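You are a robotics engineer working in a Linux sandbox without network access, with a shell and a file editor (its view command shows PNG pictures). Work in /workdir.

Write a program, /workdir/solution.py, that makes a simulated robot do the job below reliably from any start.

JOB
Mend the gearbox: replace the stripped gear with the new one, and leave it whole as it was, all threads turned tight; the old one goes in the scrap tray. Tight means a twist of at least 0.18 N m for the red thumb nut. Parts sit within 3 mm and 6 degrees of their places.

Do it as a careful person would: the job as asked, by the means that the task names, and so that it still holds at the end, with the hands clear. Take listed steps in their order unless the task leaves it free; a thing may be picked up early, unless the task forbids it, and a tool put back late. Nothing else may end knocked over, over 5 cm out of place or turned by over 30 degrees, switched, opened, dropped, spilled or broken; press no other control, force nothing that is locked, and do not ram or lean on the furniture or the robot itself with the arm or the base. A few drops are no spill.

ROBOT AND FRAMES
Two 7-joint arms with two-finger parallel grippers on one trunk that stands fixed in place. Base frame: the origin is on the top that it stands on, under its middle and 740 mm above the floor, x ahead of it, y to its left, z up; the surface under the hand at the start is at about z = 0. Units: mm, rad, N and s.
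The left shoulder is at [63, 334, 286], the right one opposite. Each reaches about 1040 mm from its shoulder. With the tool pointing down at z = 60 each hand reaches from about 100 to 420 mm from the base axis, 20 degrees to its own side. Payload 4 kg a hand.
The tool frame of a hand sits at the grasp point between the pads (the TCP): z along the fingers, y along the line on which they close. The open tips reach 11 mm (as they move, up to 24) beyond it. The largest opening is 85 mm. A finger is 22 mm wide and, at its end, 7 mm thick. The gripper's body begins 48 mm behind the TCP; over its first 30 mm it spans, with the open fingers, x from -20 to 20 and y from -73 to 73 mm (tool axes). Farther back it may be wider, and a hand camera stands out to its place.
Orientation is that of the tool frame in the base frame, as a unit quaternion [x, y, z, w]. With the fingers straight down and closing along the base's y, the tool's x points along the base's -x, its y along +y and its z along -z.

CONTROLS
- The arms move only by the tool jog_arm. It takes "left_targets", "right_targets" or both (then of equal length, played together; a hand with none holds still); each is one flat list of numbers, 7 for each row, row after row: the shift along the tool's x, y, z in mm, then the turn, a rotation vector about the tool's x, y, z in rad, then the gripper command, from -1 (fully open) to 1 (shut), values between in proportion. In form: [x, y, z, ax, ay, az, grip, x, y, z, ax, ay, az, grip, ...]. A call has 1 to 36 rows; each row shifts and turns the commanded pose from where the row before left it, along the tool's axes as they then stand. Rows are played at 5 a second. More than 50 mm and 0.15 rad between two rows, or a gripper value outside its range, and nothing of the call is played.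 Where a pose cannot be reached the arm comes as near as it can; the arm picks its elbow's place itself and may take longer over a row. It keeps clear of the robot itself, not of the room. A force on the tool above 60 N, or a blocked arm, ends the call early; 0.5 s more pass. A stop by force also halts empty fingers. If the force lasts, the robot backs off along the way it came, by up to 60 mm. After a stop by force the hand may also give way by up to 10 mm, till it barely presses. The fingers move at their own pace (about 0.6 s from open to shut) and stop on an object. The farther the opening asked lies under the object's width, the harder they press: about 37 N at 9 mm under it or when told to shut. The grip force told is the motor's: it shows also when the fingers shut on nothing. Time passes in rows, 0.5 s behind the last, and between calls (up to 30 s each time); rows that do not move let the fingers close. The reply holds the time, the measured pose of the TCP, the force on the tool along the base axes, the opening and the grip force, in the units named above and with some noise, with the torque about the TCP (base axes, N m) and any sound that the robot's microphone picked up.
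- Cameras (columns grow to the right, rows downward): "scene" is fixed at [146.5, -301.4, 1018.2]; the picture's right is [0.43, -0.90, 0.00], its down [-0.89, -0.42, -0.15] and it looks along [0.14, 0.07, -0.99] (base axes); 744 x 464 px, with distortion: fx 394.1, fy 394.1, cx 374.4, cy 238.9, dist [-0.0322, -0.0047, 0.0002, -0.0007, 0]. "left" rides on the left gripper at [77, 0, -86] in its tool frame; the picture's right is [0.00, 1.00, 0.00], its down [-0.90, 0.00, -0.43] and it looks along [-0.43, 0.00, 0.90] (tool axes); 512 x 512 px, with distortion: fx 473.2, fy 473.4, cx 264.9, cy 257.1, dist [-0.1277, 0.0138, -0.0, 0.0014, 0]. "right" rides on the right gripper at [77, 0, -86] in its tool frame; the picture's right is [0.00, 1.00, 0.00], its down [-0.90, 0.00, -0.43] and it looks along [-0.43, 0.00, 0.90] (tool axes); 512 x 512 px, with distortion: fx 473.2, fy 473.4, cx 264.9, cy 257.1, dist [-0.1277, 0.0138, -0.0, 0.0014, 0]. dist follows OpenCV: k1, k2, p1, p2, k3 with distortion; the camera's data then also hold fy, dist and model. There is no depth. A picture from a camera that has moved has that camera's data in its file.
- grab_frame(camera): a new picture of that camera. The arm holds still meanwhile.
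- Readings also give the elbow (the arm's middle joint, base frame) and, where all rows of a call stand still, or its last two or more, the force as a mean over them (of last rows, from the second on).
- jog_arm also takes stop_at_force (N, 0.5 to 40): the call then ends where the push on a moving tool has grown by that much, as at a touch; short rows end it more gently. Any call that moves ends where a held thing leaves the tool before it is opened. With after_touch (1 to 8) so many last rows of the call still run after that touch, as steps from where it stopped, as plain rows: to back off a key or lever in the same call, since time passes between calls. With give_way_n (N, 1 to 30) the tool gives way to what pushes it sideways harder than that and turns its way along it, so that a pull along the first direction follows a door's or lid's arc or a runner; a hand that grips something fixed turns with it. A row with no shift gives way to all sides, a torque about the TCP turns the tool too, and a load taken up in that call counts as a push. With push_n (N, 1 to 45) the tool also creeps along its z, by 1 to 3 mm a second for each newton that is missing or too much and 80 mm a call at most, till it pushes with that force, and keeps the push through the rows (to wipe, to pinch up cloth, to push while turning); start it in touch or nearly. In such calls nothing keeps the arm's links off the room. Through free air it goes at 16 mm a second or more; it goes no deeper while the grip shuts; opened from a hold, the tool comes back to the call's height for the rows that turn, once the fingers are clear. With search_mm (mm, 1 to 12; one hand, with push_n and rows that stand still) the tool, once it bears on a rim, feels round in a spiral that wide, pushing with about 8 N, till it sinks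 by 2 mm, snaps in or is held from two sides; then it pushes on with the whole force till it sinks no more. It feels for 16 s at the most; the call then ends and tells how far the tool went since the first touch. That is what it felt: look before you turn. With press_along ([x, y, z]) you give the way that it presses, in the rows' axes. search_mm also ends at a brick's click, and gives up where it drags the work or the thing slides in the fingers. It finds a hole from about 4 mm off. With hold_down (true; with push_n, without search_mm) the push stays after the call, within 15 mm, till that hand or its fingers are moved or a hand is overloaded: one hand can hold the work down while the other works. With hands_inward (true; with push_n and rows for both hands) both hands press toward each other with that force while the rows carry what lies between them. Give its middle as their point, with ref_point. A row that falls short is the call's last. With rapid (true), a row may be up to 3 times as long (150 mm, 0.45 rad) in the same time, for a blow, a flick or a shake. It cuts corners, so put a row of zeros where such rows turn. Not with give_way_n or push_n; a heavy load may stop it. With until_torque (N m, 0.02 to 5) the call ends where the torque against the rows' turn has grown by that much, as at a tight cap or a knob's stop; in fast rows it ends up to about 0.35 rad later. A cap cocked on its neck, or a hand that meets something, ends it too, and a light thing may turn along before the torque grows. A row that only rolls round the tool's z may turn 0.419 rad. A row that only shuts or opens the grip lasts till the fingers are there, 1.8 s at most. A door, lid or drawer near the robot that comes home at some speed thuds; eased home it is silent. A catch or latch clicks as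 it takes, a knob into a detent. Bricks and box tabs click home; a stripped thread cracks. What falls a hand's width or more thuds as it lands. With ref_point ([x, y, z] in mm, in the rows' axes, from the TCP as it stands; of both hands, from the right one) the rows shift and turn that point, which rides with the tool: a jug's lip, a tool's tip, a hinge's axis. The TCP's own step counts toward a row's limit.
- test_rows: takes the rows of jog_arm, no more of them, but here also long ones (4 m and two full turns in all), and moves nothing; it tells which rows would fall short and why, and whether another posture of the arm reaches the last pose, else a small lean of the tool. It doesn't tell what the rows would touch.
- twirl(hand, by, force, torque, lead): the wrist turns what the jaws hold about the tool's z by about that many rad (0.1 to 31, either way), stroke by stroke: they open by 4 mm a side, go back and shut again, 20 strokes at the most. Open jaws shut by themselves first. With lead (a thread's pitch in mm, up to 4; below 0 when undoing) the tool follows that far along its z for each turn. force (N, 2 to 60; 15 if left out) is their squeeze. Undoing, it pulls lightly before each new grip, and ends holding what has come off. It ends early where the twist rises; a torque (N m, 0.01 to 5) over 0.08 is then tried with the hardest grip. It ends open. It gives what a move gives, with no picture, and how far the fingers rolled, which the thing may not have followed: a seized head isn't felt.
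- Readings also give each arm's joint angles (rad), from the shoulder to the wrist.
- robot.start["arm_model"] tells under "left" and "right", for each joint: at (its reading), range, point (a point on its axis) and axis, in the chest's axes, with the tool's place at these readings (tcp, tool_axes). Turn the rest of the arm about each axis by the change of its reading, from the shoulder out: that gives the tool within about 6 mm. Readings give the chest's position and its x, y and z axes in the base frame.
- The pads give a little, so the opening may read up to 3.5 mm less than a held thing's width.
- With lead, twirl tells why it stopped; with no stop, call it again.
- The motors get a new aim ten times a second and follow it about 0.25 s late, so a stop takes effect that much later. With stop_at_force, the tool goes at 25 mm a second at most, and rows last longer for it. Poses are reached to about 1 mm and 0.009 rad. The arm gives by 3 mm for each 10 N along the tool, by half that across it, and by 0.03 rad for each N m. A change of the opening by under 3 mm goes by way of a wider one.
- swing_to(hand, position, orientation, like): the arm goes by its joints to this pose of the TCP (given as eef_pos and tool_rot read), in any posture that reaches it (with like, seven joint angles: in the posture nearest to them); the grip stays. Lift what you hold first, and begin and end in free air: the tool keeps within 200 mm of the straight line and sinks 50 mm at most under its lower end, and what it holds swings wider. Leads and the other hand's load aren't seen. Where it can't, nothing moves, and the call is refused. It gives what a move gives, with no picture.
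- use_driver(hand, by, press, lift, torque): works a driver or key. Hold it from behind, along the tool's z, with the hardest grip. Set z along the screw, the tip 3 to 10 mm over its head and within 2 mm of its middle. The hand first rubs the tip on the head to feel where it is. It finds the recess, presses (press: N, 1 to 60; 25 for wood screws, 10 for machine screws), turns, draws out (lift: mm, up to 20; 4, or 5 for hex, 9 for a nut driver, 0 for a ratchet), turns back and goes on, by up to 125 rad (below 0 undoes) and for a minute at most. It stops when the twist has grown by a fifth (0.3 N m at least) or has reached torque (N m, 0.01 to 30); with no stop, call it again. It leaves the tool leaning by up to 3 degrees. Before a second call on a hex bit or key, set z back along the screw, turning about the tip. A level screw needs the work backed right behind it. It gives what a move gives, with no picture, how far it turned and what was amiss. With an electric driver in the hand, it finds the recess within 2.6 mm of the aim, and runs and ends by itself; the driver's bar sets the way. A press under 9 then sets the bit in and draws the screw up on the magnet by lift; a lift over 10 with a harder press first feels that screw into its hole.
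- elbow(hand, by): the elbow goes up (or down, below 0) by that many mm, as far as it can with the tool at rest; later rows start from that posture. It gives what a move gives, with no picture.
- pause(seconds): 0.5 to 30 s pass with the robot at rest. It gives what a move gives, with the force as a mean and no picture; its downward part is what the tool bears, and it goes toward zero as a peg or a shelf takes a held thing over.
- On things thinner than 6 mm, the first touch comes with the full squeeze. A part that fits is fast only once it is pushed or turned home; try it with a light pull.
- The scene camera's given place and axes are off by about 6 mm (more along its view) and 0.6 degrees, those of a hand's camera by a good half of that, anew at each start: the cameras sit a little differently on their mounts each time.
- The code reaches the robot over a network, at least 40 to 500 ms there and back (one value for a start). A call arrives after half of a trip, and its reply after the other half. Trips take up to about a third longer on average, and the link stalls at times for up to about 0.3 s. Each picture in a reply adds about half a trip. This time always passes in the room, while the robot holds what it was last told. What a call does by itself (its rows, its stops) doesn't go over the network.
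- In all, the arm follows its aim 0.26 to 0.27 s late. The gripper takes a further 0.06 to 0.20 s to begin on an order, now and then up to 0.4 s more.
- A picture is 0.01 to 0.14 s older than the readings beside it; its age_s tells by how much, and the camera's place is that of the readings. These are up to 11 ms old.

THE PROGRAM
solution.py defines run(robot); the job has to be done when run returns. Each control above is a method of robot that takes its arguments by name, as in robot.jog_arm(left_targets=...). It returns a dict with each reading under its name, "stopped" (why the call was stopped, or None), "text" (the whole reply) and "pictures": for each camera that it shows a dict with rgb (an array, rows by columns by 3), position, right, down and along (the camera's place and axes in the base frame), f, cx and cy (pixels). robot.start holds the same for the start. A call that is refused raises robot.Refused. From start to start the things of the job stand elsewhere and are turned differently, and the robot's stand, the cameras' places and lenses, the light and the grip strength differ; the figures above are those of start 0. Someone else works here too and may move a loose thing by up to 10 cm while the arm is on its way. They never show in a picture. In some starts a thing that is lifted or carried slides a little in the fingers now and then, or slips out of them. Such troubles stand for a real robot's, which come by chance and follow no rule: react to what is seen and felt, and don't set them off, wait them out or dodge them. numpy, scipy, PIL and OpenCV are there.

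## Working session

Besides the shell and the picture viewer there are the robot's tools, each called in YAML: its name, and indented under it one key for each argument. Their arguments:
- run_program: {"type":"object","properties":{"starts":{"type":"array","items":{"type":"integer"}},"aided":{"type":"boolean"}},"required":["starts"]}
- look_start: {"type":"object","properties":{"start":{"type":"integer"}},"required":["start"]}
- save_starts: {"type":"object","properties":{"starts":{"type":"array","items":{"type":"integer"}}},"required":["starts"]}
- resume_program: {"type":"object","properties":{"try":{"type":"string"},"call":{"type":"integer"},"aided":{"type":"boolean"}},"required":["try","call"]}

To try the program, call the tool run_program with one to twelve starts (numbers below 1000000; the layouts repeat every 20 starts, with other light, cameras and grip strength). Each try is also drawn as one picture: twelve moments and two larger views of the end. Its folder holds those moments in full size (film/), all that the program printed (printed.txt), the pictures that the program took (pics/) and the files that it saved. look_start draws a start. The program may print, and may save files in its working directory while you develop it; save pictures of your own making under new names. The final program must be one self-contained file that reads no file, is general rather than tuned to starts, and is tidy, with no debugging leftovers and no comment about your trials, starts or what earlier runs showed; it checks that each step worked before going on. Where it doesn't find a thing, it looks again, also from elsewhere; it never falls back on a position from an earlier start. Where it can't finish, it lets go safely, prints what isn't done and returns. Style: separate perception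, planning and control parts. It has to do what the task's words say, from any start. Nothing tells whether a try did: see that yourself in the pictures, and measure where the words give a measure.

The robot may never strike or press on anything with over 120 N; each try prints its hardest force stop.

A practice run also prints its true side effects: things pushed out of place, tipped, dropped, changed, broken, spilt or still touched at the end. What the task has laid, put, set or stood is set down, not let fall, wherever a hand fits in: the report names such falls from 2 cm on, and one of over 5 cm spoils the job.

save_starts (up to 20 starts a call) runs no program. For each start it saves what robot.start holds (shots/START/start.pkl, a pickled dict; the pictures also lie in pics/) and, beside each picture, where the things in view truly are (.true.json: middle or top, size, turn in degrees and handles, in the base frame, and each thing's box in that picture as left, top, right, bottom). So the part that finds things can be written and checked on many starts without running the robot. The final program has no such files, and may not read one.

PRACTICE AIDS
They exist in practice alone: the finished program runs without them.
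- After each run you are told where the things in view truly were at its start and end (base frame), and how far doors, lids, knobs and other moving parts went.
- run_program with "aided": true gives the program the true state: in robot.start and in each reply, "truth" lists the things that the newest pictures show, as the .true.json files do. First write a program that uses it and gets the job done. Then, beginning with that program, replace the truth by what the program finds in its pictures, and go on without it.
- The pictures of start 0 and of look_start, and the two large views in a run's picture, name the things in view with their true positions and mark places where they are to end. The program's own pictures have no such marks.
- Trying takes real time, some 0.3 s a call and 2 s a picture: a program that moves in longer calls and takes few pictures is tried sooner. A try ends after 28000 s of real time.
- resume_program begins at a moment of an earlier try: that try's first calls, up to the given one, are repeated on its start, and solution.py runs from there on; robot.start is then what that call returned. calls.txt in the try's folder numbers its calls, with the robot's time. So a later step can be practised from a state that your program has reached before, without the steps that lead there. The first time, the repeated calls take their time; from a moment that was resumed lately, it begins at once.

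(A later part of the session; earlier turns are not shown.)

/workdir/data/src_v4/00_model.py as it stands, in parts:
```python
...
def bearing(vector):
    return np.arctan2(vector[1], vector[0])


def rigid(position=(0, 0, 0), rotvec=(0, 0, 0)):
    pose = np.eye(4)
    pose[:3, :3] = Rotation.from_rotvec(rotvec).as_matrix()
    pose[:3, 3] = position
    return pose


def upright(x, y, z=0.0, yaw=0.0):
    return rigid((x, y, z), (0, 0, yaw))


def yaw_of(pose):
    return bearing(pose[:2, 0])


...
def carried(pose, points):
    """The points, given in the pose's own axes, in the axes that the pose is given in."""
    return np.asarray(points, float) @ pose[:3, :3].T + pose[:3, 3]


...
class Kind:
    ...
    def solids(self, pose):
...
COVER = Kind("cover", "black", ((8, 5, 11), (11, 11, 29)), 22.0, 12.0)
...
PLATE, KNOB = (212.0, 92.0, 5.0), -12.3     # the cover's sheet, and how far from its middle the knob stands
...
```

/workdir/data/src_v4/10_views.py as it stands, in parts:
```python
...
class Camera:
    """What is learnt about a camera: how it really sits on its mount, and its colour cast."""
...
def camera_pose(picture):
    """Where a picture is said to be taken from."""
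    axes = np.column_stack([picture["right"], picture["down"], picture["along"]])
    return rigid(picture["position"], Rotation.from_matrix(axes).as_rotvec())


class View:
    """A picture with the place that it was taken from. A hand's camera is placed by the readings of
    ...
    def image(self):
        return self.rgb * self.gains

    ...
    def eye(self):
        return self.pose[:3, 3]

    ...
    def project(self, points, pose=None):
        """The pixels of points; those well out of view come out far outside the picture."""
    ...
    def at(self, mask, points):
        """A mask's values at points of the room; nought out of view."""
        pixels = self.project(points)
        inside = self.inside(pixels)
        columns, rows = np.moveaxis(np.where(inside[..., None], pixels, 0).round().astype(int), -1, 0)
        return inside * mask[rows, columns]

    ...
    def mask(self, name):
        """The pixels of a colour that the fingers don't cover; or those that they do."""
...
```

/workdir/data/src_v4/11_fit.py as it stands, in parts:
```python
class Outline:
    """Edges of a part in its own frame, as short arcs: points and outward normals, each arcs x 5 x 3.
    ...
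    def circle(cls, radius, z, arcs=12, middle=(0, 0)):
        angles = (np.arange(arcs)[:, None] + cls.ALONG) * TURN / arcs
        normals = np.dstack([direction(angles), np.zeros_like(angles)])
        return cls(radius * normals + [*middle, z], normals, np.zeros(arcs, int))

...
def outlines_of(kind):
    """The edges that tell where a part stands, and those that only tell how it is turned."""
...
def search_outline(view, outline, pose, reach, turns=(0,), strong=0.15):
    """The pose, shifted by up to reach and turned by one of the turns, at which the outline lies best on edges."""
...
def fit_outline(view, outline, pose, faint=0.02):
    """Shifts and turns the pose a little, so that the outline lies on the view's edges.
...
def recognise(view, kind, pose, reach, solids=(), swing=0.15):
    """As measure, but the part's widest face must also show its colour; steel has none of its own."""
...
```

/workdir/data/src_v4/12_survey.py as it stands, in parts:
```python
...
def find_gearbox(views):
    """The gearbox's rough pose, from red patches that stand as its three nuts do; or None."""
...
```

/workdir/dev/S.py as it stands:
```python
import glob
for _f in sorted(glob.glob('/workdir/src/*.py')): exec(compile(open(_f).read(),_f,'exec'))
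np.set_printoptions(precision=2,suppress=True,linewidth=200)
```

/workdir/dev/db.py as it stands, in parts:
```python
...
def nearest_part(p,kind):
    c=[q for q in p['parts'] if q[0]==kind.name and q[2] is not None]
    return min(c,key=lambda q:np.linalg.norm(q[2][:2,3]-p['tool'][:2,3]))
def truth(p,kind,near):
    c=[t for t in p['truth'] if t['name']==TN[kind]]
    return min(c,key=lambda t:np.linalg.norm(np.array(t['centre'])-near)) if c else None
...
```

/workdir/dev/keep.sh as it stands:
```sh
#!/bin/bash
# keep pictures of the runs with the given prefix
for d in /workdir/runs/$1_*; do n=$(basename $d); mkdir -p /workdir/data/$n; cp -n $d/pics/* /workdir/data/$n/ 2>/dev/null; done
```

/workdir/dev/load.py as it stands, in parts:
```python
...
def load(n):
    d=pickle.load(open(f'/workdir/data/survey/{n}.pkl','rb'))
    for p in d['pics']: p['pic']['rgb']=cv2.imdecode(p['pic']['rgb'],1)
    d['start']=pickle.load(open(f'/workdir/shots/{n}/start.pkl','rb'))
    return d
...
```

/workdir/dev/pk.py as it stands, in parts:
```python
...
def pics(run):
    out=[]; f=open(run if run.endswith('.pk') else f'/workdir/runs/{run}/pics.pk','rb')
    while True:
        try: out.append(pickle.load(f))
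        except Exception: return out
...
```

View /workdir/runs/030_start104/film.png

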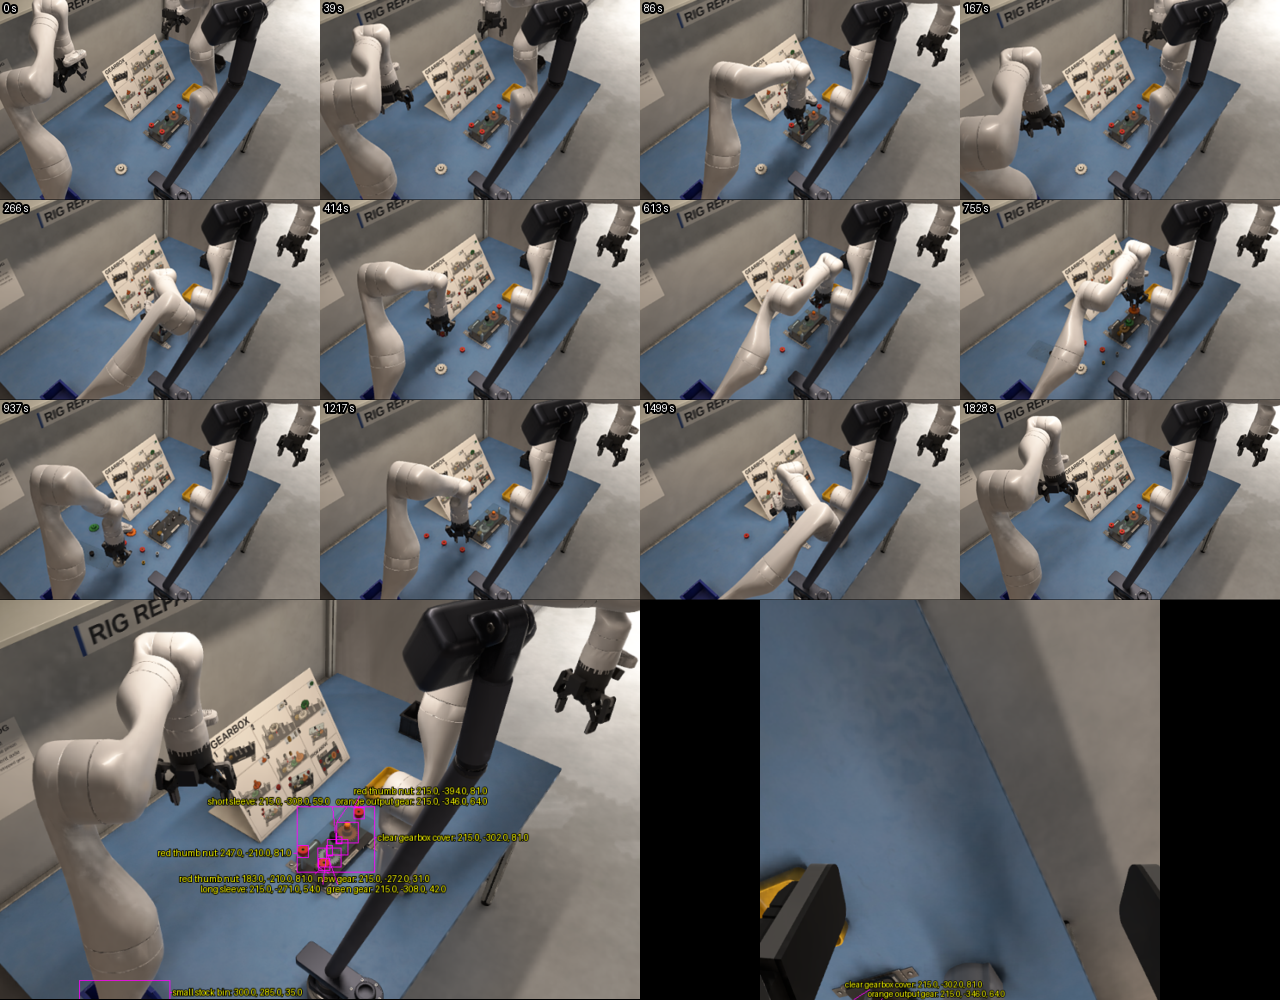

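View /workdir/runs/030_start106/film.png

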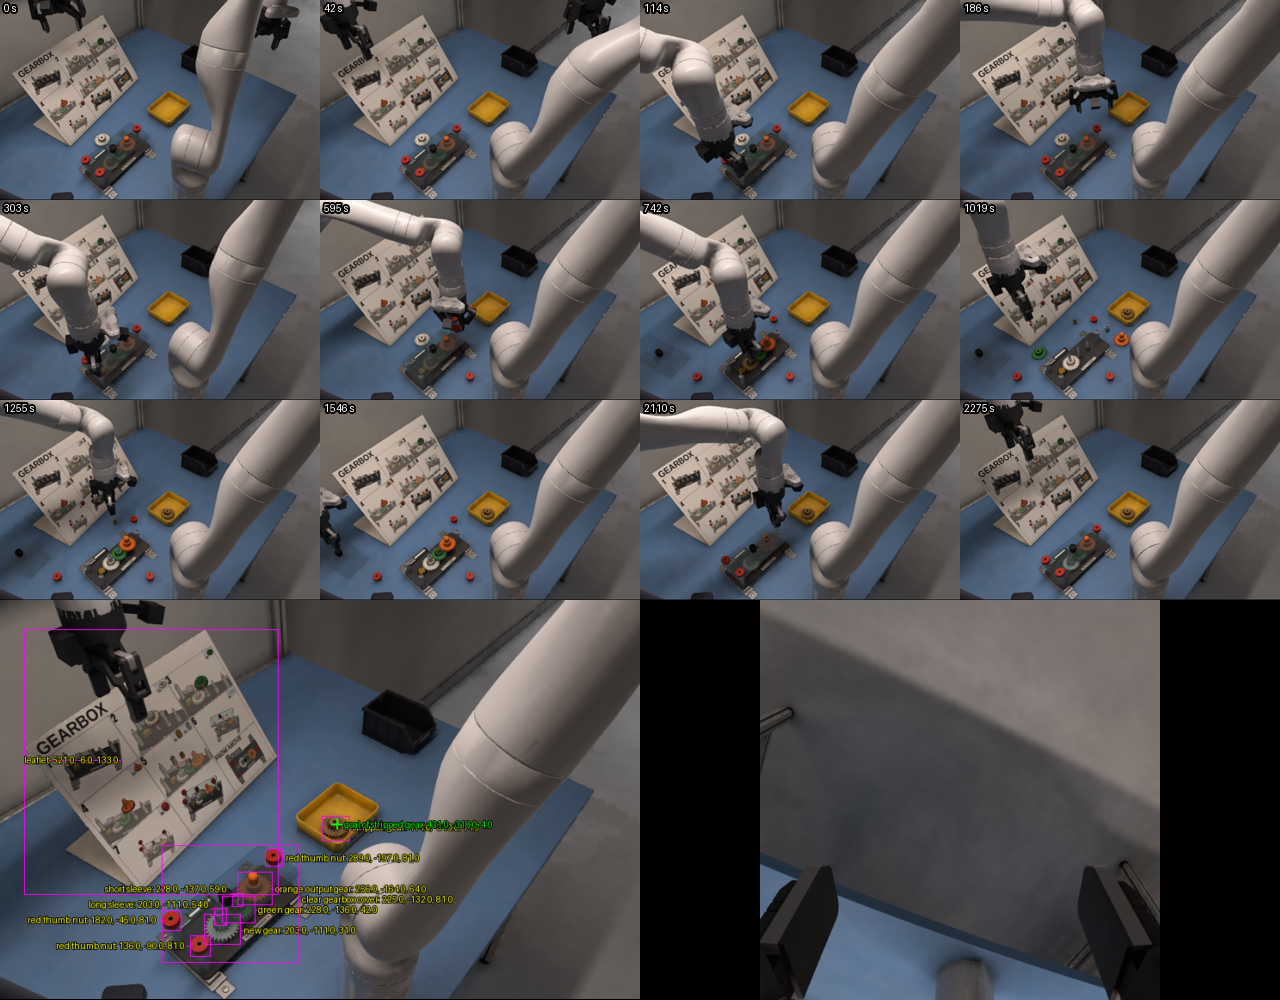

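```bash
cd /workdir; bash dev/keep.sh 030; for d in runs/030_*; do cp $d/calls.txt $d/printed.txt data/$(basename $d)/; done; ls runs/030_start104/pics | sed -n '1,6p'; cat runs/030_start104/pics/$(ls runs/030_start104/pics | grep json | sed -n 60p); echo; cat dev/pk.py | head -40; cat dev/sheet.py; python3 - <<'E'
import glob,json,os
for n in (104,106):
    out=[]
    for f in sorted(glob.glob(f'/workdir/runs/030_start{n}/pics/*.json')):
        j=json.load(open(f)); p=j.get('position') or j.get('pos')
        out.append(os.path.basename(f)[:-5].replace('_left','l').replace('_right','r').replace('_scene','s')+'(%d,%d,%d)'%tuple(p))
    print(n,' '.join(out[30:]))
E
```

```text
000_left.json
000_left.png
000_right.json
000_right.png
000_scene.json
000_scene.png
{"position": [473.2, -68.9, 185.5], "right": [0.8933, -0.4493, -0.0016], "down": [-0.4051, -0.807, 0.4297], "along": [-0.1943, -0.3832, -0.903], "f": 473.2, "cx": 264.9, "cy": 257.1, "fy": 473.4, "dist": [-0.1277, 0.0138, -0.0, 0.0014, 0], "model": "radial", "age_s": 0.113}
import pickle,cv2,numpy as np,glob
def pics(run):
    out=[]; f=open(run if run.endswith('.pk') else f'/workdir/runs/{run}/pics.pk','rb')
    while True:
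        try: out.append(pickle.load(f))
        except Exception: return out
def rgb(p): return cv2.imdecode(p['pic']['rgb'],1)
import os
def run_pics(name): return pics(glob.glob(f'/workdir/data/*/{name}.pk')[0])
RUNS=sorted(os.path.basename(f)[:-3] for f in glob.glob('/workdir/data/runs/*.pk'))
def views(name,S):
    """all pictures of a run as Views with the run's final mounts"""
    P=run_pics(name); cams={k:S.Camera() for k in ('scene','left','right')}
    for p in P:
        if p['mount'] is not None and not np.allclose(p['mount'],np.eye(4)): cams[p['cam']].mount=p['mount']; cams[p['cam']].calibrated=True
    for side in ('left','right'):
        Q=[p for p in P if p['cam']==side]
        if not Q: continue
        if 'on_tool' in Q[0]: cams[side].on_tool=Q[0]['on_tool']; continue
        X=np.median([np.linalg.inv(p['tool'])@S.camera_pose(p['pic']) for p in Q],0); X=cams[side].on_tool=S.rigid(X[:3,3],S.Rotation.from_matrix(X[:3,:3]).as_rotvec())
        for p in Q: p['tool']=S.camera_pose(p['pic'])@np.linalg.inv(X)
    for p in P:
        q=dict(p['pic']); q['rgb']=rgb(p); p['view']=S.View(q,cams[p['cam']],p['tool'],p['width']); p['run']=name
    return P
import sys,cv2,numpy as np,glob,os
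out=sys.argv[1]; cols=int(sys.argv[2]); sc=float(sys.argv[3]); fs=sys.argv[4:]
ims=[]
for f in fs:
    i=cv2.imread(f); 
    if not ims: H,W=i.shape[:2]
    i=cv2.resize(i,(int(W*sc),int(H*sc)),interpolation=cv2.INTER_CUBIC if sc>1 else cv2.INTER_AREA)
    cv2.putText(i,os.path.basename(f)[:-4],(4,16),0,.5,(0,255,255),1); ims.append(i)
while len(ims)%cols: ims.append(ims[0]*0)
cv2.imwrite(out,np.vstack([np.hstack(ims[r:r+cols]) for r in range(0,len(ims),cols)]))
104 1084l(260,-410,241) 108l(231,-258,241) 113l(287,-239,240) 118l(287,-174,241) 125l(204,-410,248) 135r(175,-381,334) 139r(267,-372,335) 144r(301,-285,334) 148r(239,-216,334) 153r(149,-240,334) 161l(181,26,170) 166l(205,-26,170) 170l(263,-28,170) 175l(292,22,170) 180l(259,71,171) 239l(282,-161,186) 285l(361,-152,185) 368l(450,-101,203) 373l(293,-288,227) 395l(374,128,186) 400l(215,-350,215) 424l(168,-209,181) 429l(245,-378,206) 451l(198,-138,177) 456l(244,-416,229) 477l(346,-234,199) 481l(232,-380,213) 501l(570,-114,183) 505l(235,-344,214) 529l(473,-68,185) 537r(478,-69,183) 541r(474,-67,156) 553r(473,-69,120) 560r(275,-642,182) 568r(276,-642,182) 570r(276,-642,182) 577l(253,-50,184) 581l(253,-50,157) 591l(255,-52,122) 597l(226,-348,213) 612l(224,-346,214) 616l(567,-114,185) 620l(569,-115,159) 633l(569,-113,122) 639l(220,-385,212) 653l(219,-383,216) 658l(346,-235,200) 661l(347,-236,194) 675l(346,-235,137) 681l(232,-419,233) 696l(233,-419,229) 700l(168,-209,182) 704l(167,-209,160) 717l(166,-211,122) 722l(212,-350,215) 737l(215,-347,215) 742l(197,-137,175) 746l(198,-138,142) 760l(198,-137,114) 765l(243,-377,205) 780l(245,-377,207) 784l(411,-20,193) 788l(411,-19,167) 800l(410,-20,121) 805l(136,-289,220) 819l(137,-289,223) 827l(271,-176,186) 831l(271,-175,150) 837l(131,-188,241) 841l(139,-245,241) 845l(195,-264,241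) 849l(237,-223,241) 854l(220,-167,242) 859l(263,-214,311) 864l(135,-42,170) 869l(150,-98,170) 873l(207,-111,171) 878l(244,-67,171) 882l(222,-13,170) 888l(219,-132,186) 891l(219,-132,149) 902l(221,-132,114) 912l(235,-151,223) 973l(364,-148,187) 977l(365,-148,151) 986l(364,-149,116) 997l(291,-147,223)
106 1096l(225,17,223) 109l(131,-44,239) 114l(171,-94,242) 1164l(228,4,186) 1167l(227,2,149) 1179l(229,4,115) 1191l(328,-128,223) 119l(227,-75,241) 124l(227,-12,241) 128l(330,-161,243) 133l(336,-225,242) 137l(282,-249,242) 142l(239,-202,242) 152r(245,-220,333) 159r(311,-152,334) 165r(280,-64,333) 172r(189,-51,333) 179r(136,-128,333) 186l(256,-65,170) 192l(281,-120,171) 196l(346,-130,209) 200l(378,-66,208) 208l(336,-7,209) 257l(459,-220,185) 306l(228,-224,186) 357l(204,-13,186) 361l(158,-178,221) 383l(336,159,187) 388l(255,-164,214) 408l(378,-300,184) 413l(257,-206,206) 433l(402,-187,174) 437l(282,-236,230) 460l(322,-349,199) 465l(265,-201,215) 484l(317,-6,185) 488l(246,-189,207) 504l(331,-274,176) 512l(332,-273,175) 514l(332,-273,175) 521l(384,-96,184) 524l(384,-95,155) 534l(384,-95,123) 540l(246,-173,216) 552l(245,-173,216) 556l(317,-8,183) 560l(315,-8,156) 565l(306,-63,315) 569l(194,6,209) 573l(235,-46,171) 577l(299,-58,209) 581l(332,7,209) 585l(290,65,210) 591l(225,-64,183) 596l(224,-65,156) 605l(225,-63,122) 611l(279,-191,215) 627l(280,-190,217) 632l(324,-348,200) 635l(323,-348,195) 648l(323,-351,137) 653l(274,-237,229) 671l(276,-239,230) 675l(376,-300,183) 678l(377,-301,162) 691l(378,-300,120) 696l(256,-165,214) 707l(257,-164,215) 712l(403,-186,176) 716l(401,-187,142) 728l(403,-189,113) 733l(258,-209,206) 744l(257,-209,206) 748l(334,160,194) 752l(333,159,168) 757l(306,177,329) 761l(314,172,174) 765l(315,230,175) 769l(263,256,175) 775l(336,158,192) 778l(334,158,167) 782l(308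,177,328) 786l(314,170,174) 790l(316,230,175) 794l(265,256,174) 798l(334,159,192) 803l(336,160,166) 815l(336,159,123) 821l(164,-176,225) 853l(336,160,188) 857l(332,156,191) 860l(332,155,166) 864l(312,178,327) 868l(319,173,173) 872l(318,230,174) 876l(265,257,175) 881l(334,153,193) 885l(333,155,167) 889l(309,177,328) 893l(319,171,178) 897l(318,231,176) 901l(265,258,176) 907l(331,155,191) 910l(331,156,165) 914l(308,178,325) 918l(317,171,174) 922l(318,231,175) 926l(265,257,174) 932l(332,157,192) 937l(331,156,167) 950l(331,154,123) 956l(160,-180,223) 971l(161,-176,225) 976l(453,-232,186) 980l(452,-231,148) 990l(452,-231,117)
```

```bash
cd /workdir; P=runs/030_start104/pics; Q=runs/030_start106/pics; python3 dev/sheet.py /tmp/a.png 4 0.7 $P/560_right.png $P/570_right.png $Q/383_left.png $Q/748_left.png $Q/752_left.png $Q/803_left.png $Q/815_left.png $Q/821_left.png $Q/853_left.png $Q/860_left.png $Q/937_left.png $Q/956_left.png; sed -n '815,856p' runs/030_start106/calls.txt | tr '\n' ';'
```

```text
815 1535.4 s test_rows;816 1542.0 s jog_arm;817 1543.4 s pause;818 1543.8 s grab_frame;819 1545.6 s jog_arm;820 1547.0 s pause;821 1547.5 s grab_frame;822 1548.3 s test_rows;823 1551.3 s jog_arm;824 1552.7 s pause;825 1553.1 s grab_frame;826 1554.0 s test_rows;827 1556.5 s jog_arm;828 1558.0 s pause;829 1558.4 s grab_frame;830 1559.1 s test_rows;831 1562.6 s jog_arm;832 1564.0 s pause;833 1564.5 s grab_frame;834 1565.2 s test_rows;835 1568.7 s jog_arm;836 1570.2 s pause;837 1570.6 s grab_frame;838 1574.5 s elbow;839 1575.0 s test_rows;840 1581.6 s jog_arm;841 1583.0 s pause;842 1584.5 s pause;843 1584.9 s grab_frame;844 1586.7 s jog_arm;845 1588.1 s pause;846 1588.5 s grab_frame;847 1589.4 s test_rows;848 1592.3 s jog_arm;849 1593.7 s pause;850 1594.2 s grab_frame;851 1595.0 s test_rows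;852 1597.6 s jog_arm;853 1599.0 s pause;854 1599.4 s grab_frame;855 1600.1 s test_rows;856 1603.7 s jog_arm;
```

View /tmp/a.png

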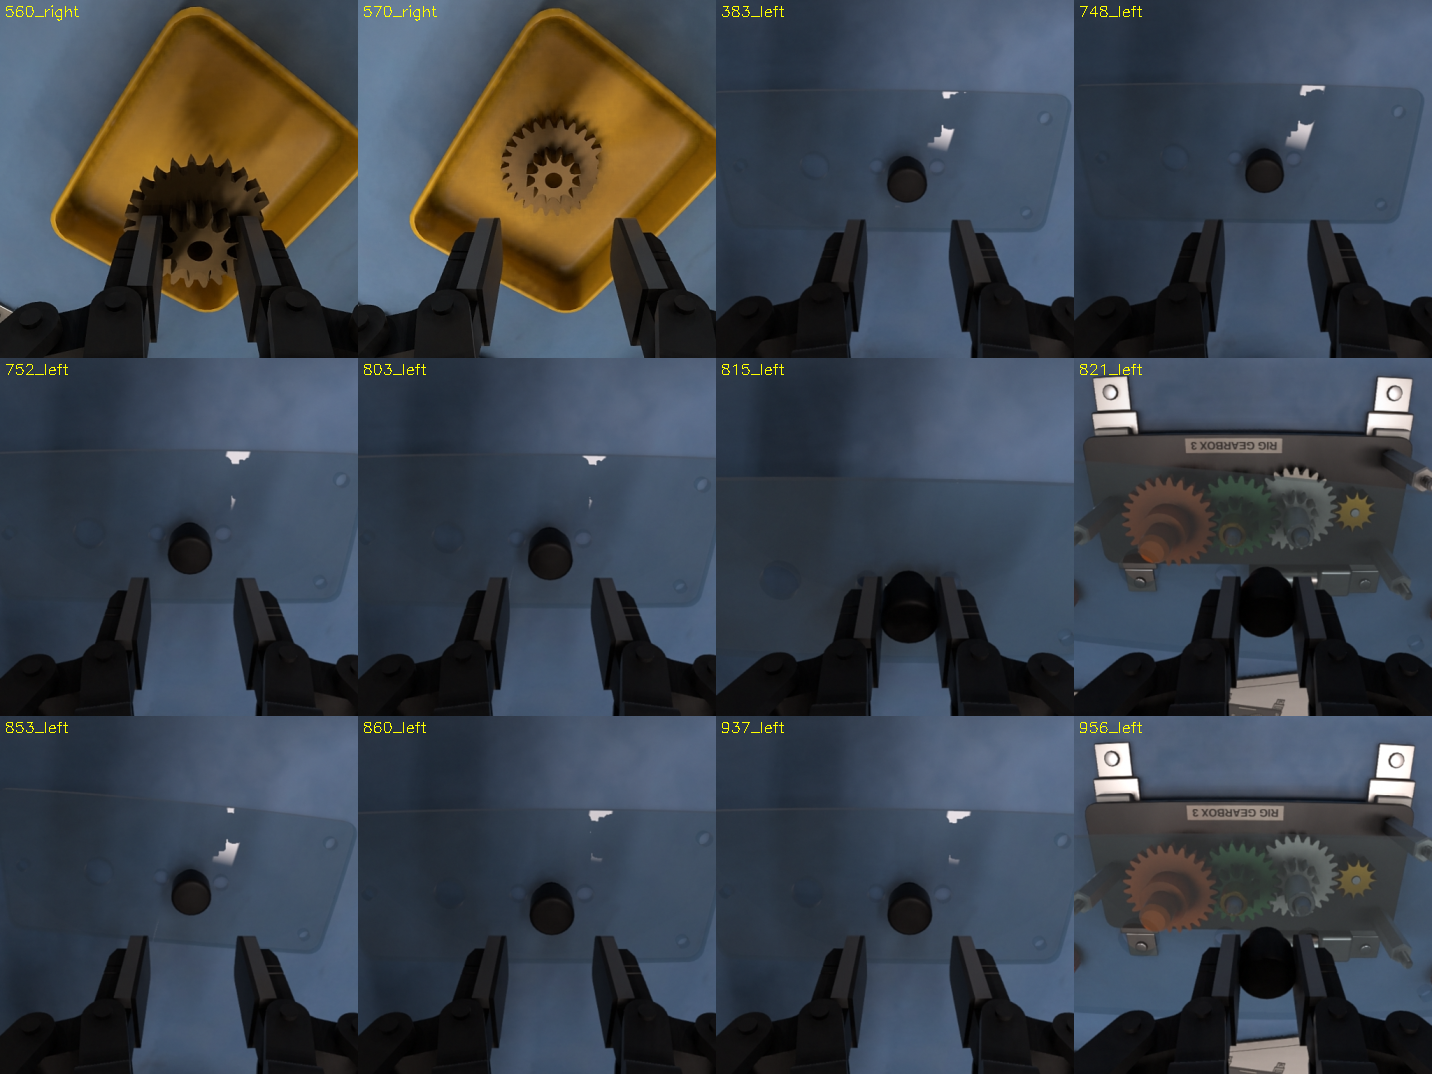

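```bash
cd /workdir/dev; cat > plain.py <<'E'
import S; from S import *
import glob,json,os,pickle
_st=pickle.load(open(sorted(glob.glob('/workdir/shots/*/start.pkl'))[0],'rb'))
ON={k:np.linalg.inv(rigid(_st[k+'_eef_pos'],Rotation.from_quat(_st[k+'_tool_rot']).as_rotvec()))@camera_pose(_st['pictures'][k]) for k in ('left','right')}
class Run:
    def __init__(s,name):
        s.dir=f'/workdir/data/{name}'; s.cams={'scene':Camera(),**{k:Camera(ON[k]) for k in ON}}
        s.files={int(os.path.basename(f).split('_')[0]):f for f in glob.glob(s.dir+'/*.json') if not os.path.basename(f).startswith('000')}
        s.ids=sorted(s.files); s.box=None
    def side(s,i): return s.files[i][:-5].split('_')[-1]
    def pos(s,i): return np.array(json.load(open(s.files[i]))['position'])
    def view(s,i,opening=85):
        j=json.load(open(s.files[i])); j['rgb']=cv2.imread(s.files[i][:-4]+'png')[...,::-1].copy(); k=s.side(i)
        return View(j,s.cams[k],None if k=='scene' else camera_pose(j)@np.linalg.inv(ON[k]),opening)
    def calibrate(s):
        vs=[s.view(i) for i in s.ids[:38]]; box=find_gearbox(vs[:13]); main=vs[14].camera if vs[14].tool is not None else vs[15].camera
        close=[]
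        for v in vs[14:]:
            if v.camera is not main and close: break
            if v.camera is main: close.append(v)
        s.box=calibrate(main,close,box,False); other=[c for k,c in s.cams.items() if k!='scene' and c is not main][0]
        calibrate(other,[v for v in vs if v.camera is other],s.box,True); return s
E
cat > r1.py <<'E'
from plain import *
R=Run('030_start106').calibrate(); print(R.box[:3,3],np.degrees(yaw_of(R.box)))
def steps(view,pose,reach,swing=.15):
    kind=COVER; body,detail=outlines_of(kind)
    shown=lambda o,p:o.shown(view,p,kind.solids(p)[:2])
    p=search_outline(view,shown(body,pose),pose,reach); f,on=fit_outline(view,shown(body,p),p); out='knob %.2f n%d'%(on.mean(),len(on))
    pose=pose@upright(*(np.linalg.inv(pose)@f)[:2,3])
    t=search_outline(view,detail,pose,0,np.arange(-swing,swing,.008),strong=.04); t=search_outline(view,detail,t,1.5,np.arange(-.04,.041,.004),strong=.04)
    f,on=fit_outline(view,shown(detail,t),t,faint=.006); out+=' sheet %.2f n%d yaw %.1f'%(on.mean(),len(on),np.degrees(yaw_of(f)))
    face=Outline.circle(.75*kind.radius+.6,max(kind.tiers)[2],24); face=shown(face,pose)
    return out+' face %.2f'%view.at(view.mask('black'),carried(pose,face.points)).mean()+' %s'%pose[:2,3]
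v=R.view(748,34); t=v.tool; p0=upright(*t[:2,3],0,bearing(t[:2,1]))
for i in (383,748,752,775,778,798,803,853,857,860,881,885,907,910,932,937):
    v=R.view(i,34); t=v.tool; p=upright(*t[:2,3],0,bearing(t[:2,1]))
    print(i,steps(v,p,6),recognise(v,COVER,p,6) is not None,'median',np.median(v.image.max(axis=2)))
E
python3 r1.py
```

```text
[ 223.54 -131.73    0.  ] -44.96677258120692
383 knob 0.81 n21 sheet 0.56 n25 yaw -121.7 face 1.00 [269.3  200.44] False median 78.29091
748 knob 1.00 n20 sheet 0.63 n27 yaw -121.7 face 0.93 [270.47 199.96] True median 73.639725
752 knob 0.81 n21 sheet 0.74 n23 yaw -122.1 face 1.00 [269.24 200.25] True median 72.71645
775 knob 0.71 n21 sheet 0.67 n27 yaw -121.6 face 1.00 [269.45 200.29] True median 81.12581
778 knob 0.95 n21 sheet 0.74 n23 yaw -122.1 face 0.98 [270.34 199.99] True median 70.88512
798 knob 0.80 n20 sheet 0.56 n25 yaw -121.8 face 0.98 [269.59 200.19] False median 81.15263
803 knob 0.71 n21 sheet 0.43 n21 yaw -121.5 face 1.00 [269.38 199.98] False median 70.89879
853 knob 0.76 n21 sheet 0.62 n24 yaw -126.8 face 1.00 [270.34 201.58] True median 73.697426
857 knob 0.75 n20 sheet 0.63 n27 yaw -127.2 face 1.00 [270.49 201.96] True median 72.76455
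860 knob 1.00 n21 sheet 0.81 n21 yaw -127.2 face 0.95 [271.52 201.05] True median 65.34708
881 knob 0.86 n21 sheet 0.54 n26 yaw -127.0 face 1.00 [270.57 201.92] False median 77.53702
885 knob 0.90 n21 sheet 0.76 n21 yaw -127.2 face 0.92 [271.34 201.19] True median 69.13753
907 knob 0.75 n20 sheet 0.56 n25 yaw -126.9 face 1.00 [270.67 202.07] False median 85.03049
910 knob 0.71 n21 sheet 0.71 n21 yaw -127.2 face 1.00 [270.27 201.57] True median 70.093254
932 knob 0.70 n20 sheet 0.67 n27 yaw -126.9 face 1.00 [270.5  201.64] True median 82.258224
937 knob 0.86 n21 sheet 0.82 n22 yaw -127.2 face 0.94 [271.08 201.24] True median 72.9107
```

```bash
cd /workdir/dev; cat > r2.py <<'E'
from plain import *
R=Run('030_start106').calibrate()
def steps(view,pose,reach,swing=.15):
    kind=COVER; body,detail=outlines_of(kind)
    shown=lambda o,p:o.shown(view,p,kind.solids(p)[:2])
    p=search_outline(view,shown(body,pose),pose,reach); a=shown(body,p); f,on=fit_outline(view,a,p); out='knob %.2f n%d'%(on.mean(),len(on)); dr=[(a,f,on)]
    pose=pose@upright(*(np.linalg.inv(pose)@f)[:2,3])
    t=search_outline(view,detail,pose,0,np.arange(-swing,swing,.008),strong=.04); t=search_outline(view,detail,t,1.5,np.arange(-.04,.041,.004),strong=.04)
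    a=shown(detail,t); f,on=fit_outline(view,a,t,faint=.006); out+=' sheet %.2f n%d yaw %.1f'%(on.mean(),len(on),np.degrees(yaw_of(f))); dr.append((a,f,on))
    face=Outline.circle(.75*kind.radius+.6,max(kind.tiers)[2],24); face=shown(face,pose)
    K=3; im=cv2.resize(np.clip(view.image*2.2,0,255).astype(np.uint8)[...,::-1],None,fx=K,fy=K,interpolation=cv2.INTER_CUBIC).copy()
    for a,f,on in dr:
        for pts,o in zip(view.project(carried(f,a.points)),on):
            for q in pts: cv2.circle(im,tuple(((q+.5)*K-.5).round().astype(int).tolist()),1,(0,255,0) if o else (0,0,255),-1)
    return out+' face %.2f'%view.at(view.mask('black'),carried(pose,face.points)).mean()+' %s'%pose[:2,3],im
prev=None; ims=[]
for i in R.ids[38:]:
    v=R.view(i,34)
    if i in (383,748,752,775,778,798,803,853,857,860,881,885,907,910,932,937):
        t=v.tool; p=upright(270,200.5,0,bearing(t[:2,1]))
        o,im=steps(v,p,4); print(i,o,v.gains,v.pose[2,3])
        if i in (752,778,803,860): ims.append(im[330:1130])
cv2.imwrite('/tmp/a.png',cv2.resize(np.vstack([np.hstack(ims[:2]),np.hstack(ims[2:])]),None,fx=.62,fy=.62,interpolation=cv2.INTER_AREA))
E
python3 r2.py
```

```text
383 knob 0.81 n21 sheet 0.56 n25 yaw -121.7 face 1.00 [269.32 200.47] [1.01 1.   0.93] 187.16152181626055
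748 knob 0.80 n20 sheet 0.63 n27 yaw -121.7 face 0.99 [269.54 200.47] [1.01 1.   0.93] 194.3612327099166
752 knob 0.86 n21 sheet 0.74 n23 yaw -122.0 face 0.93 [270.14 199.79] [1.01 1.   0.93] 169.06135650563962
775 knob 0.76 n21 sheet 0.67 n27 yaw -121.6 face 1.00 [269.47 200.33] [1.01 1.   0.93] 192.95807557231348
778 knob 0.67 n21 sheet 0.78 n23 yaw -122.1 face 1.00 [269.39 200.47] [1.01 1.   0.93] 167.65818863008803
798 knob 0.75 n20 sheet 0.56 n25 yaw -121.8 face 0.99 [269.6  200.23] [1.01 1.   0.93] 192.14504654516458
803 knob 0.90 n21 sheet 0.81 n21 yaw -122.1 face 0.93 [270.4  199.69] [1.01 1.   0.93] 166.14476207045584
853 knob 0.75 n20 sheet 0.62 n24 yaw -126.8 face 1.00 [270.37 201.6 ] [1.01 1.   0.93] 188.55641385211274
857 knob 0.75 n20 sheet 0.67 n27 yaw -127.2 face 1.00 [270.51 201.95] [1.01 1.   0.93] 191.45731269016133
860 knob 0.71 n21 sheet 0.81 n21 yaw -127.2 face 1.00 [270.65 201.57] [1.01 1.   0.93] 166.35131243018026
881 knob 0.86 n21 sheet 0.73 n26 yaw -127.2 face 1.00 [270.55 201.87] [1.01 1.   0.93] 193.15989674035745
885 knob 0.67 n21 sheet 0.76 n21 yaw -127.2 face 1.00 [270.35 201.56] [1.01 1.   0.93] 167.5589582543497
907 knob 0.75 n20 sheet 0.56 n25 yaw -126.9 face 1.00 [270.69 202.07] [1.01 1.   0.94] 191.55319342638887
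910 knob 0.67 n21 sheet 0.76 n21 yaw -127.3 face 1.00 [270.27 201.5 ] [1.01 1.   0.94] 165.95250749007917
932 knob 0.80 n20 sheet 0.63 n27 yaw -126.9 face 1.00 [270.63 201.88] [1.01 1.   0.94] 193.07071607936203
937 knob 0.67 n21 sheet 0.82 n22 yaw -127.2 face 1.00 [270.31 201.6 ] [1.01 1.   0.94] 167.17070698935902
```

View /tmp/a.png

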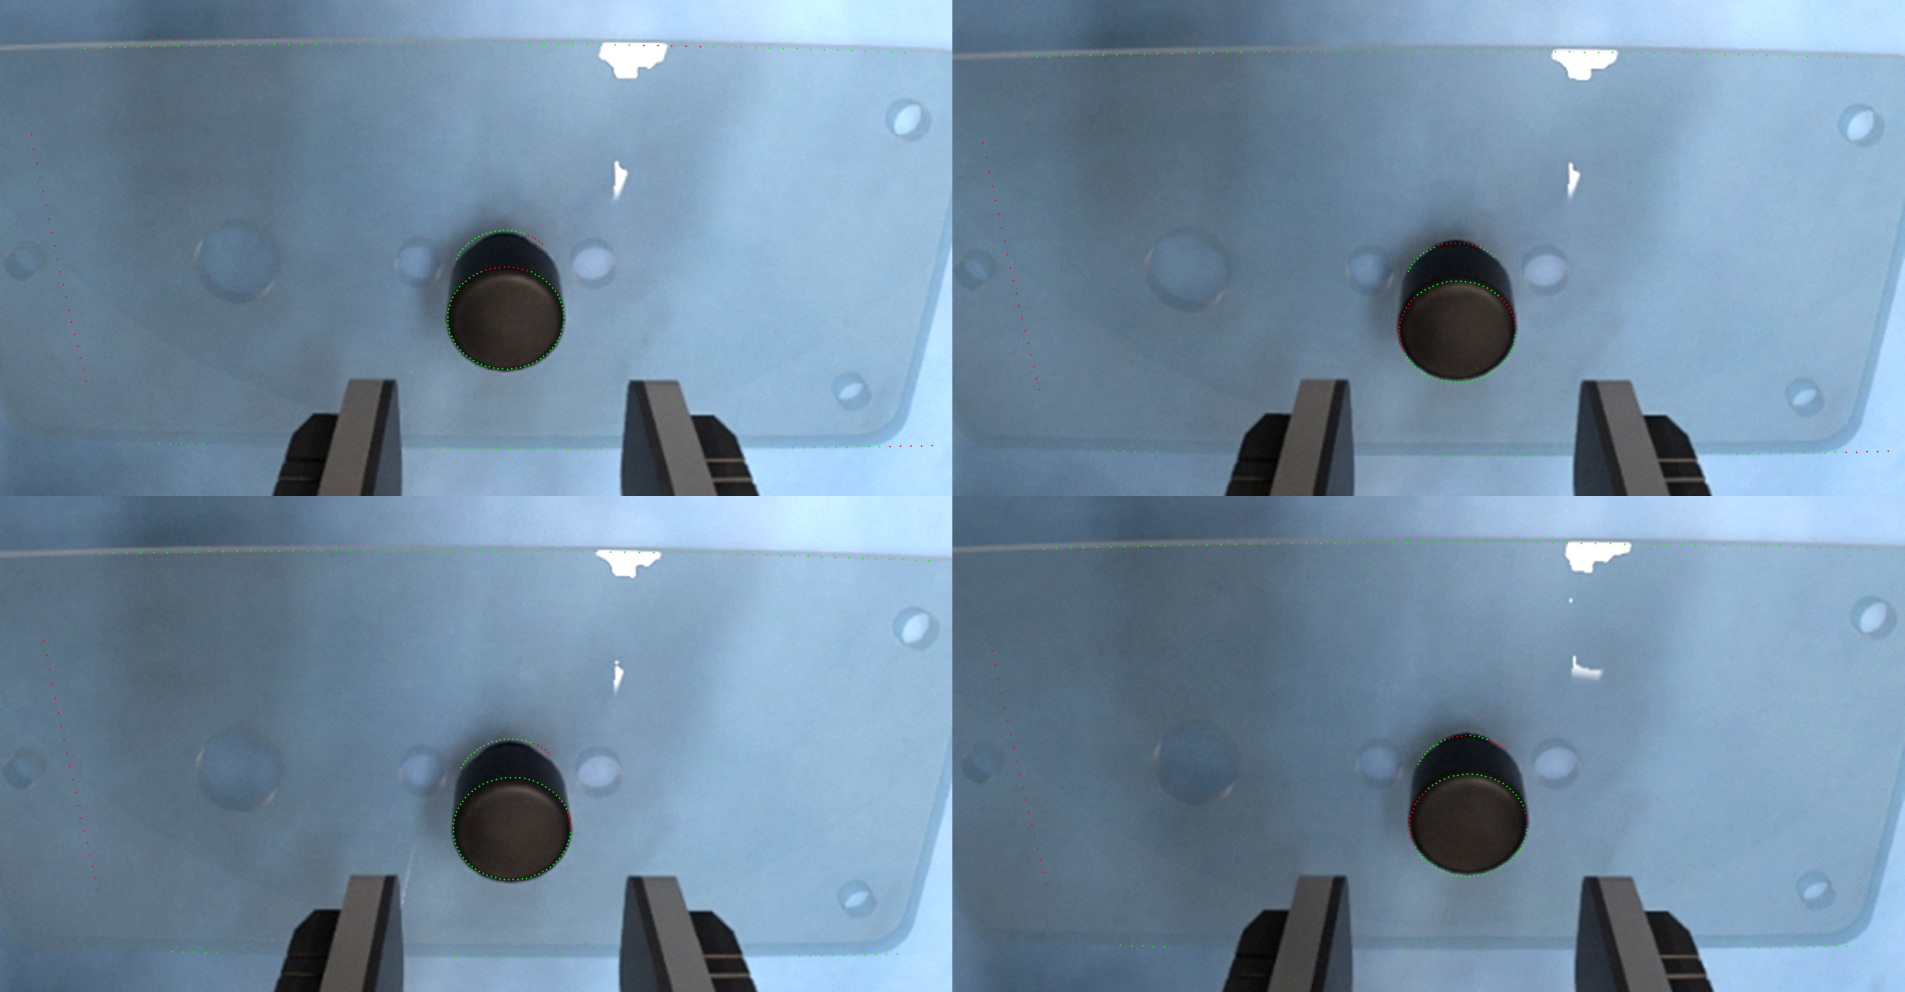

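```bash
cd /workdir/dev; cat db.py; ls ../data ../data/runs | tr '\n' ' '; cat logging_wrap.py | head -70
```

```text
import S; from S import *; from pk import *; from load import sheet,ortho
K={k.name:k for k in (NUT,COVER,LONG_SLEEVE,SHORT_SLEEVE,ORANGE_GEAR,GREEN_GEAR,NEW_GEAR,OLD_GEAR)}
TN={NUT:'red thumb nut',COVER:'clear gearbox cover',LONG_SLEEVE:'long sleeve',SHORT_SLEEVE:'short sleeve',ORANGE_GEAR:'orange output gear',GREEN_GEAR:'green gear',NEW_GEAR:'new gear',OLD_GEAR:'stripped gear'}
np.set_printoptions(precision=2,suppress=True,linewidth=200)
def nearest_part(p,kind):
    c=[q for q in p['parts'] if q[0]==kind.name and q[2] is not None]
    return min(c,key=lambda q:np.linalg.norm(q[2][:2,3]-p['tool'][:2,3]))
def truth(p,kind,near):
    c=[t for t in p['truth'] if t['name']==TN[kind]]
    return min(c,key=lambda t:np.linalg.norm(np.array(t['centre'])-near)) if c else None
def rect(v,pose,z,x0,x1,y0,y1,ppm):
    X,Y=np.meshgrid(np.arange(x0,x1,1/ppm),np.arange(y1,y0,-1/ppm)); P=carried(pose,np.dstack([X,Y,np.full_like(X,z)])); px=v.project(P).astype(np.float32)
    return cv2.remap(v.image,px[...,0],px[...,1],cv2.INTER_CUBIC),(v.inside(px,3)&~v.at(v.mask('fingers'),P))
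../data: 008_start17 008_start18 008_start19 008_start2 008_start8 030_start100 030_start101 030_start102 030_start103 030_start104 030_start105 030_start106 030_start107 030_start108 030_start109 030_start110 030_start111 drops fallen.pkl r023 r024 r025 r026 r027 r029 runs solution_v4.py src_v1 src_v2 src_v3 src_v4 survey  ../data/runs: 013_start0.pk 013_start0.txt 013_start17.pk 013_start17.txt 013_start4.pk 013_start4.txt 013_start7.pk 013_start7.txt 015_start1.pk 015_start1.txt 015_start10.pk 015_start10.txt 015_start11.pk 015_start11.txt 015_start13.pk 015_start13.txt 015_start16.pk 015_start16.txt 015_start2.pk 015_start2.txt 015_start3.pk 015_start3.txt 015_start5.pk 015_start5.txt 015_start6.pk 015_start6.txt 015_start7.pk 015_start7.txt 015_start8.pk 015_start8.txt 015_start9.pk 015_start9.txt 

# ---- development only: logging
import pickle, time, traceback, functools
np.set_printoptions(precision=1, suppress=True, linewidth=220)
LOG=open('log.txt','w'); PICS=open('pics.pk','wb'); STATE=dict(t=0,calls=0,truth=[],tag='',job=None,real=time.time(),n=0)
def say(*a): print('%6.1f #%d'%(STATE['t'],STATE['calls']),*a,file=LOG,flush=True)
class Spy:
    def __init__(s,r): s.r=r; s.start=r.start; s.Refused=r.Refused
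    def __getattr__(s,name):
        f=getattr(s.r,name)
        def call(**k):
            STATE['calls']+=1
            rep=f(**k); STATE['t']=rep.get('t',STATE['t']); STATE['truth']=rep.get('truth',[])
            if name=='grab_frame':
                p=dict(rep['pictures'][k['camera']]); p['rgb']=cv2.imencode('.png',p['rgb'])[1]; J=STATE['job']
                h=[h for h in J.hands if h.side==k['camera']]; h=h[0] if h else None
                pickle.dump(dict(n=STATE['n'],tag=STATE['tag'],cam=k['camera'],pic=p,truth=STATE['truth'],t=STATE['t'],tool=h and h.pose,width=h and h.width,mount=h and h.camera.mount,on_tool=h and h.camera.on_tool,box=J.bench.box,
                    load=h and h.hold and h.hold.part.name,held=h and h.hold and h.hold.pose,tray=J.bench.tray,parts=[(q.kind.name,q.place,q.pose) for q in J.bench.parts]),PICS); PICS.flush(); STATE['n']+=1
            elif name=='test_rows':
                if 'every row' not in rep['text']: say('   test_rows:',rep['text'][:150])
            elif rep.get('stopped') or 'sound' in rep['text'] or 'short' in rep['text'] or 'leant' in rep['text']:
                side='left' if 'left_targets' in k or k.get('hand')=='left' else 'right'
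                say('   reply',np.array(rep[side+'_eef_pos']),'F',np.array(rep[side+'_ft_force']),'w',rep[side+'_gripper_width'],' | '.join(l for l in rep['text'].split('\n') if not l.startswith(('left_','right_','chest','t:','left joints','right joints'))).split('; the commanded')[0].replace('the force on the tool changed by as much as was asked','touch')[:230])
            return rep
        return call
def brief(x):
    if isinstance(x,Hand): return x.side
    if isinstance(x,Part): return x.kind.name+'<%s %s>'%(x.place,'' if x.pose is None else brief(x.pose))
    if isinstance(x,np.ndarray) and x.shape in ((3,),(5,)): return str(x)
    if isinstance(x,Kind): return x.name
    if isinstance(x,Option): return 'opt%s h%.2f l%.2f c%.1f'%(x.stance[:3],x.stance[3],x.stance[4],x.cost)
    if isinstance(x,np.ndarray) and x.shape==(4,4): return 'pose%s y%.1f t%.1f'%(x[:3,3],np.degrees(yaw_of(x)),np.degrees(tilt_of(x)))
    if isinstance(x,(float,np.floating)): return '%.2f'%x
    if isinstance(x,(str,int,bool,np.bool_,type(None))): return str(x)
    if isinstance(x,(list,tuple)) and len(x)<4: return '['+','.join(brief(y) for y in x)+']'
    return '.'
def trace(cls,*names):
    for name in names:
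        def wrapd(f,name):
            @functools.wraps(f)
            def g(*a,**k):
                old=STATE['tag']; STATE['tag']=old+'/'+name+''.join(':'+x.kind.name for x in a if isinstance(x,Part))
                try: r=f(*a,**k)
                except Exception as e: say('  '*old.count('/')+name,*[b for b in map(brief,a) if b!='.'],'RAISED',repr(e)[:150]); raise
                finally: STATE['tag']=old
                say('  '*old.count('/')+name,*[b for b in map(brief,a) if b!='.'],'->',brief(r)); return r
            return g
        if cls is None: globals()[name]=wrapd(globals()[name],name)
        else:
            g=wrapd(getattr(cls,name),name); setattr(cls,name,staticmethod(g) if isinstance(cls.__dict__[name],staticmethod) else g)
```

```bash
cd /workdir/dev; ls ../data/r02[3-9] | tr '\n' ' ' | cut -c1-900; echo; cat > r3.py <<'E'
from db import *
import sys
out=[]
for f in sorted(glob.glob('/workdir/data/r02[5679]/*.pk')):
    for p in pics(f):
        if p['cam']=='scene' or p['mount'] is None or np.allclose(p['mount'],np.eye(4)): continue
        last=p['tag'].split('/')
        if 'bring:cover' not in p['tag'] or 'find' in p['tag']: continue
        t=truth(p,COVER,p['tool'][:3,3])
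        if t is None or 'centre' not in t: continue
        p['run']=os.path.basename(f)[:-3]; p['true']=t; del p['truth']; out.append(p)
pickle.dump(out,open('/workdir/data/cover.pkl','wb')); print(len(out)); print(out[0]['true'],out[0]['tag'])
import collections; print(collections.Counter((p['tag'].split('/')[-1],p['load']) for p in out))
E
python3 r3.py
```

```text
../data/r023: 023_start15.pk  ../data/r024: 024_start0.pk 024_start0.txt 024_start12.pk 024_start12.txt 024_start13.pk 024_start13.txt 024_start14.pk 024_start14.txt 024_start15.pk 024_start15.txt 024_start16.pk 024_start16.txt 024_start17.pk 024_start17.txt 024_start18.pk 024_start18.txt 024_start19.pk 024_start19.txt 024_start2.pk 024_start2.txt 024_start7.pk 024_start7.txt 024_start8.pk 024_start8.txt  ../data/r025: 025_start13.pk 025_start13.txt 025_start16.pk 025_start16.txt  ../data/r026: 026_start20.pk 026_start20.txt 026_start21.pk 026_start21.txt 026_start23.pk 026_start23.txt 026_start24.pk 026_start24.txt 026_start25.pk 026_start25.txt 026_start26.pk 026_start26.txt 026_start28.pk 026_start28.txt 026_start29.pk 026_start29.txt 026_start30.pk 026_start30.txt 026_start31.pk 026_start31.txt 026_start33.pk 026_start33.txt 026_start36.pk 026_start36.txt  ../data/r027: 027_start40.c

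221
{'name': 'clear gearbox cover', 'centre': [215.0, 148.0, 82.0], 'size': [212.0, 92.0, 29.0], 'yaw': -90.0, 'tilt': 0, 'foot_top_z': [67.0, 96.0]} /bring:cover/pick_up:cover
Counter({('pick_up:cover', None): 105, ('park', None): 37, ('pick_up:cover', 'cover'): 31, ('insert', 'cover'): 27, ('insert', None): 21})
```

```bash
cd /workdir/dev; cat > r4.py <<'E'
from db import *
import sys
D=pickle.load(open('/workdir/data/cover.pkl','rb')); rng=np.random.default_rng(0); c=Outline.circle
def mk(p):
    cam=Camera(p['on_tool']); cam.mount=p['mount']; cam.calibrated=True; q=dict(p['pic']); q['rgb']=rgb(p); return View(q,cam,p['tool'],p['width'])
def away(o,view,pose):
    pts=carried(pose,o.points[:,2]); n=o.normals[:,2]@pose[:3,:3].T; to=view.eye-pts; to[:,2]=0
    return o[(o.rings>0)|(np.sum(n*to,axis=1)<0.25*np.linalg.norm(to,axis=1))]
V={'A':(c(10.6,28.1,16)+c(10.6,11.5,16)+c(8,5.4),False),'B':(c(10.6,28.1,16)+c(10.6,11.5,16)+c(8,5.4),True),'B2':(c(10.8,27.8,24)+c(10.8,12,24)+c(8,5.4),True),'B3':(c(11,27.5,24)+c(11,12.5,24)+c(8,5.4),True),'C':(c(10.6,28.1,16)+c(10.6,11.5,16)+c(8,5.4)+c(9.3,29,16),False)}
res={k:[] for k in V}; tags=[]
for p in D:
    t=p['true']
    if t['tilt']>1: continue
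    v=mk(p); T=upright(*t['centre'][:2],t['foot_top_z'][0],np.radians(t['yaw']))@upright(KNOB,0)
    q=nearest_part(p,COVER)[2] if p['load'] is None else p['tool']@p['held']
    if np.linalg.norm((q-T)[:3,3])>4: continue
    T[2,3]=q[2,3]; st=T@upright(*rng.uniform(-2,2,2)); tags.append((p['tag'].split('/')[-1][:4],p['load'] is not None,T[2,3]>20))
    for k,(o,drop) in V.items():
        sh=lambda P:(lambda a:away(a,v,P) if drop else a)(o.shown(v,P,COVER.solids(P)[:2]))
        s=search_outline(v,sh(st),st,4); a=sh(s); f,on=fit_outline(v,a,s); e=(f-T)[:3,3]@p['tool'][:3,:3]
        res[k].append((on.mean(),e[0],e[1],len(on)))
for g in sorted(set(tags)):
    m=np.array([t==g for t in tags]); print(g,m.sum())
    for k in V:
        r=np.array(res[k])[m]; print('   %-3s n%d share min %.2f p10 %.2f med %.2f | ex %.2f sd %.2f max %.2f| ey %.2f sd %.2f'%(k,np.median(r[:,3]),r[:,0].min(),*np.percentile(r[:,0],(10,50)),r[:,1].mean(),r[:,1].std(),np.abs(r[:,1]).max(),r[:,2].mean(),r[:,2].std()))
E
time python3 r4.py
```

```text
Traceback (most recent call last):
  File "/workdir/dev/r4.py", line 14, in <module>
    v=mk(p); T=upright(*t['centre'][:2],t['foot_top_z'][0],np.radians(t['yaw']))@upright(KNOB,0)
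  File "/workdir/dev/r4.py", line 5, in mk
    cam=Camera(p['on_tool']); cam.mount=p['mount']; cam.calibrated=True; q=dict(p['pic']); q['rgb']=rgb(p); return View(q,cam,p['tool'],p['width'])
               ~^^^^^^^^^^^
KeyError: 'on_tool'

real	0m0.655s
user	0m0.712s
sys	0m0.127s
```

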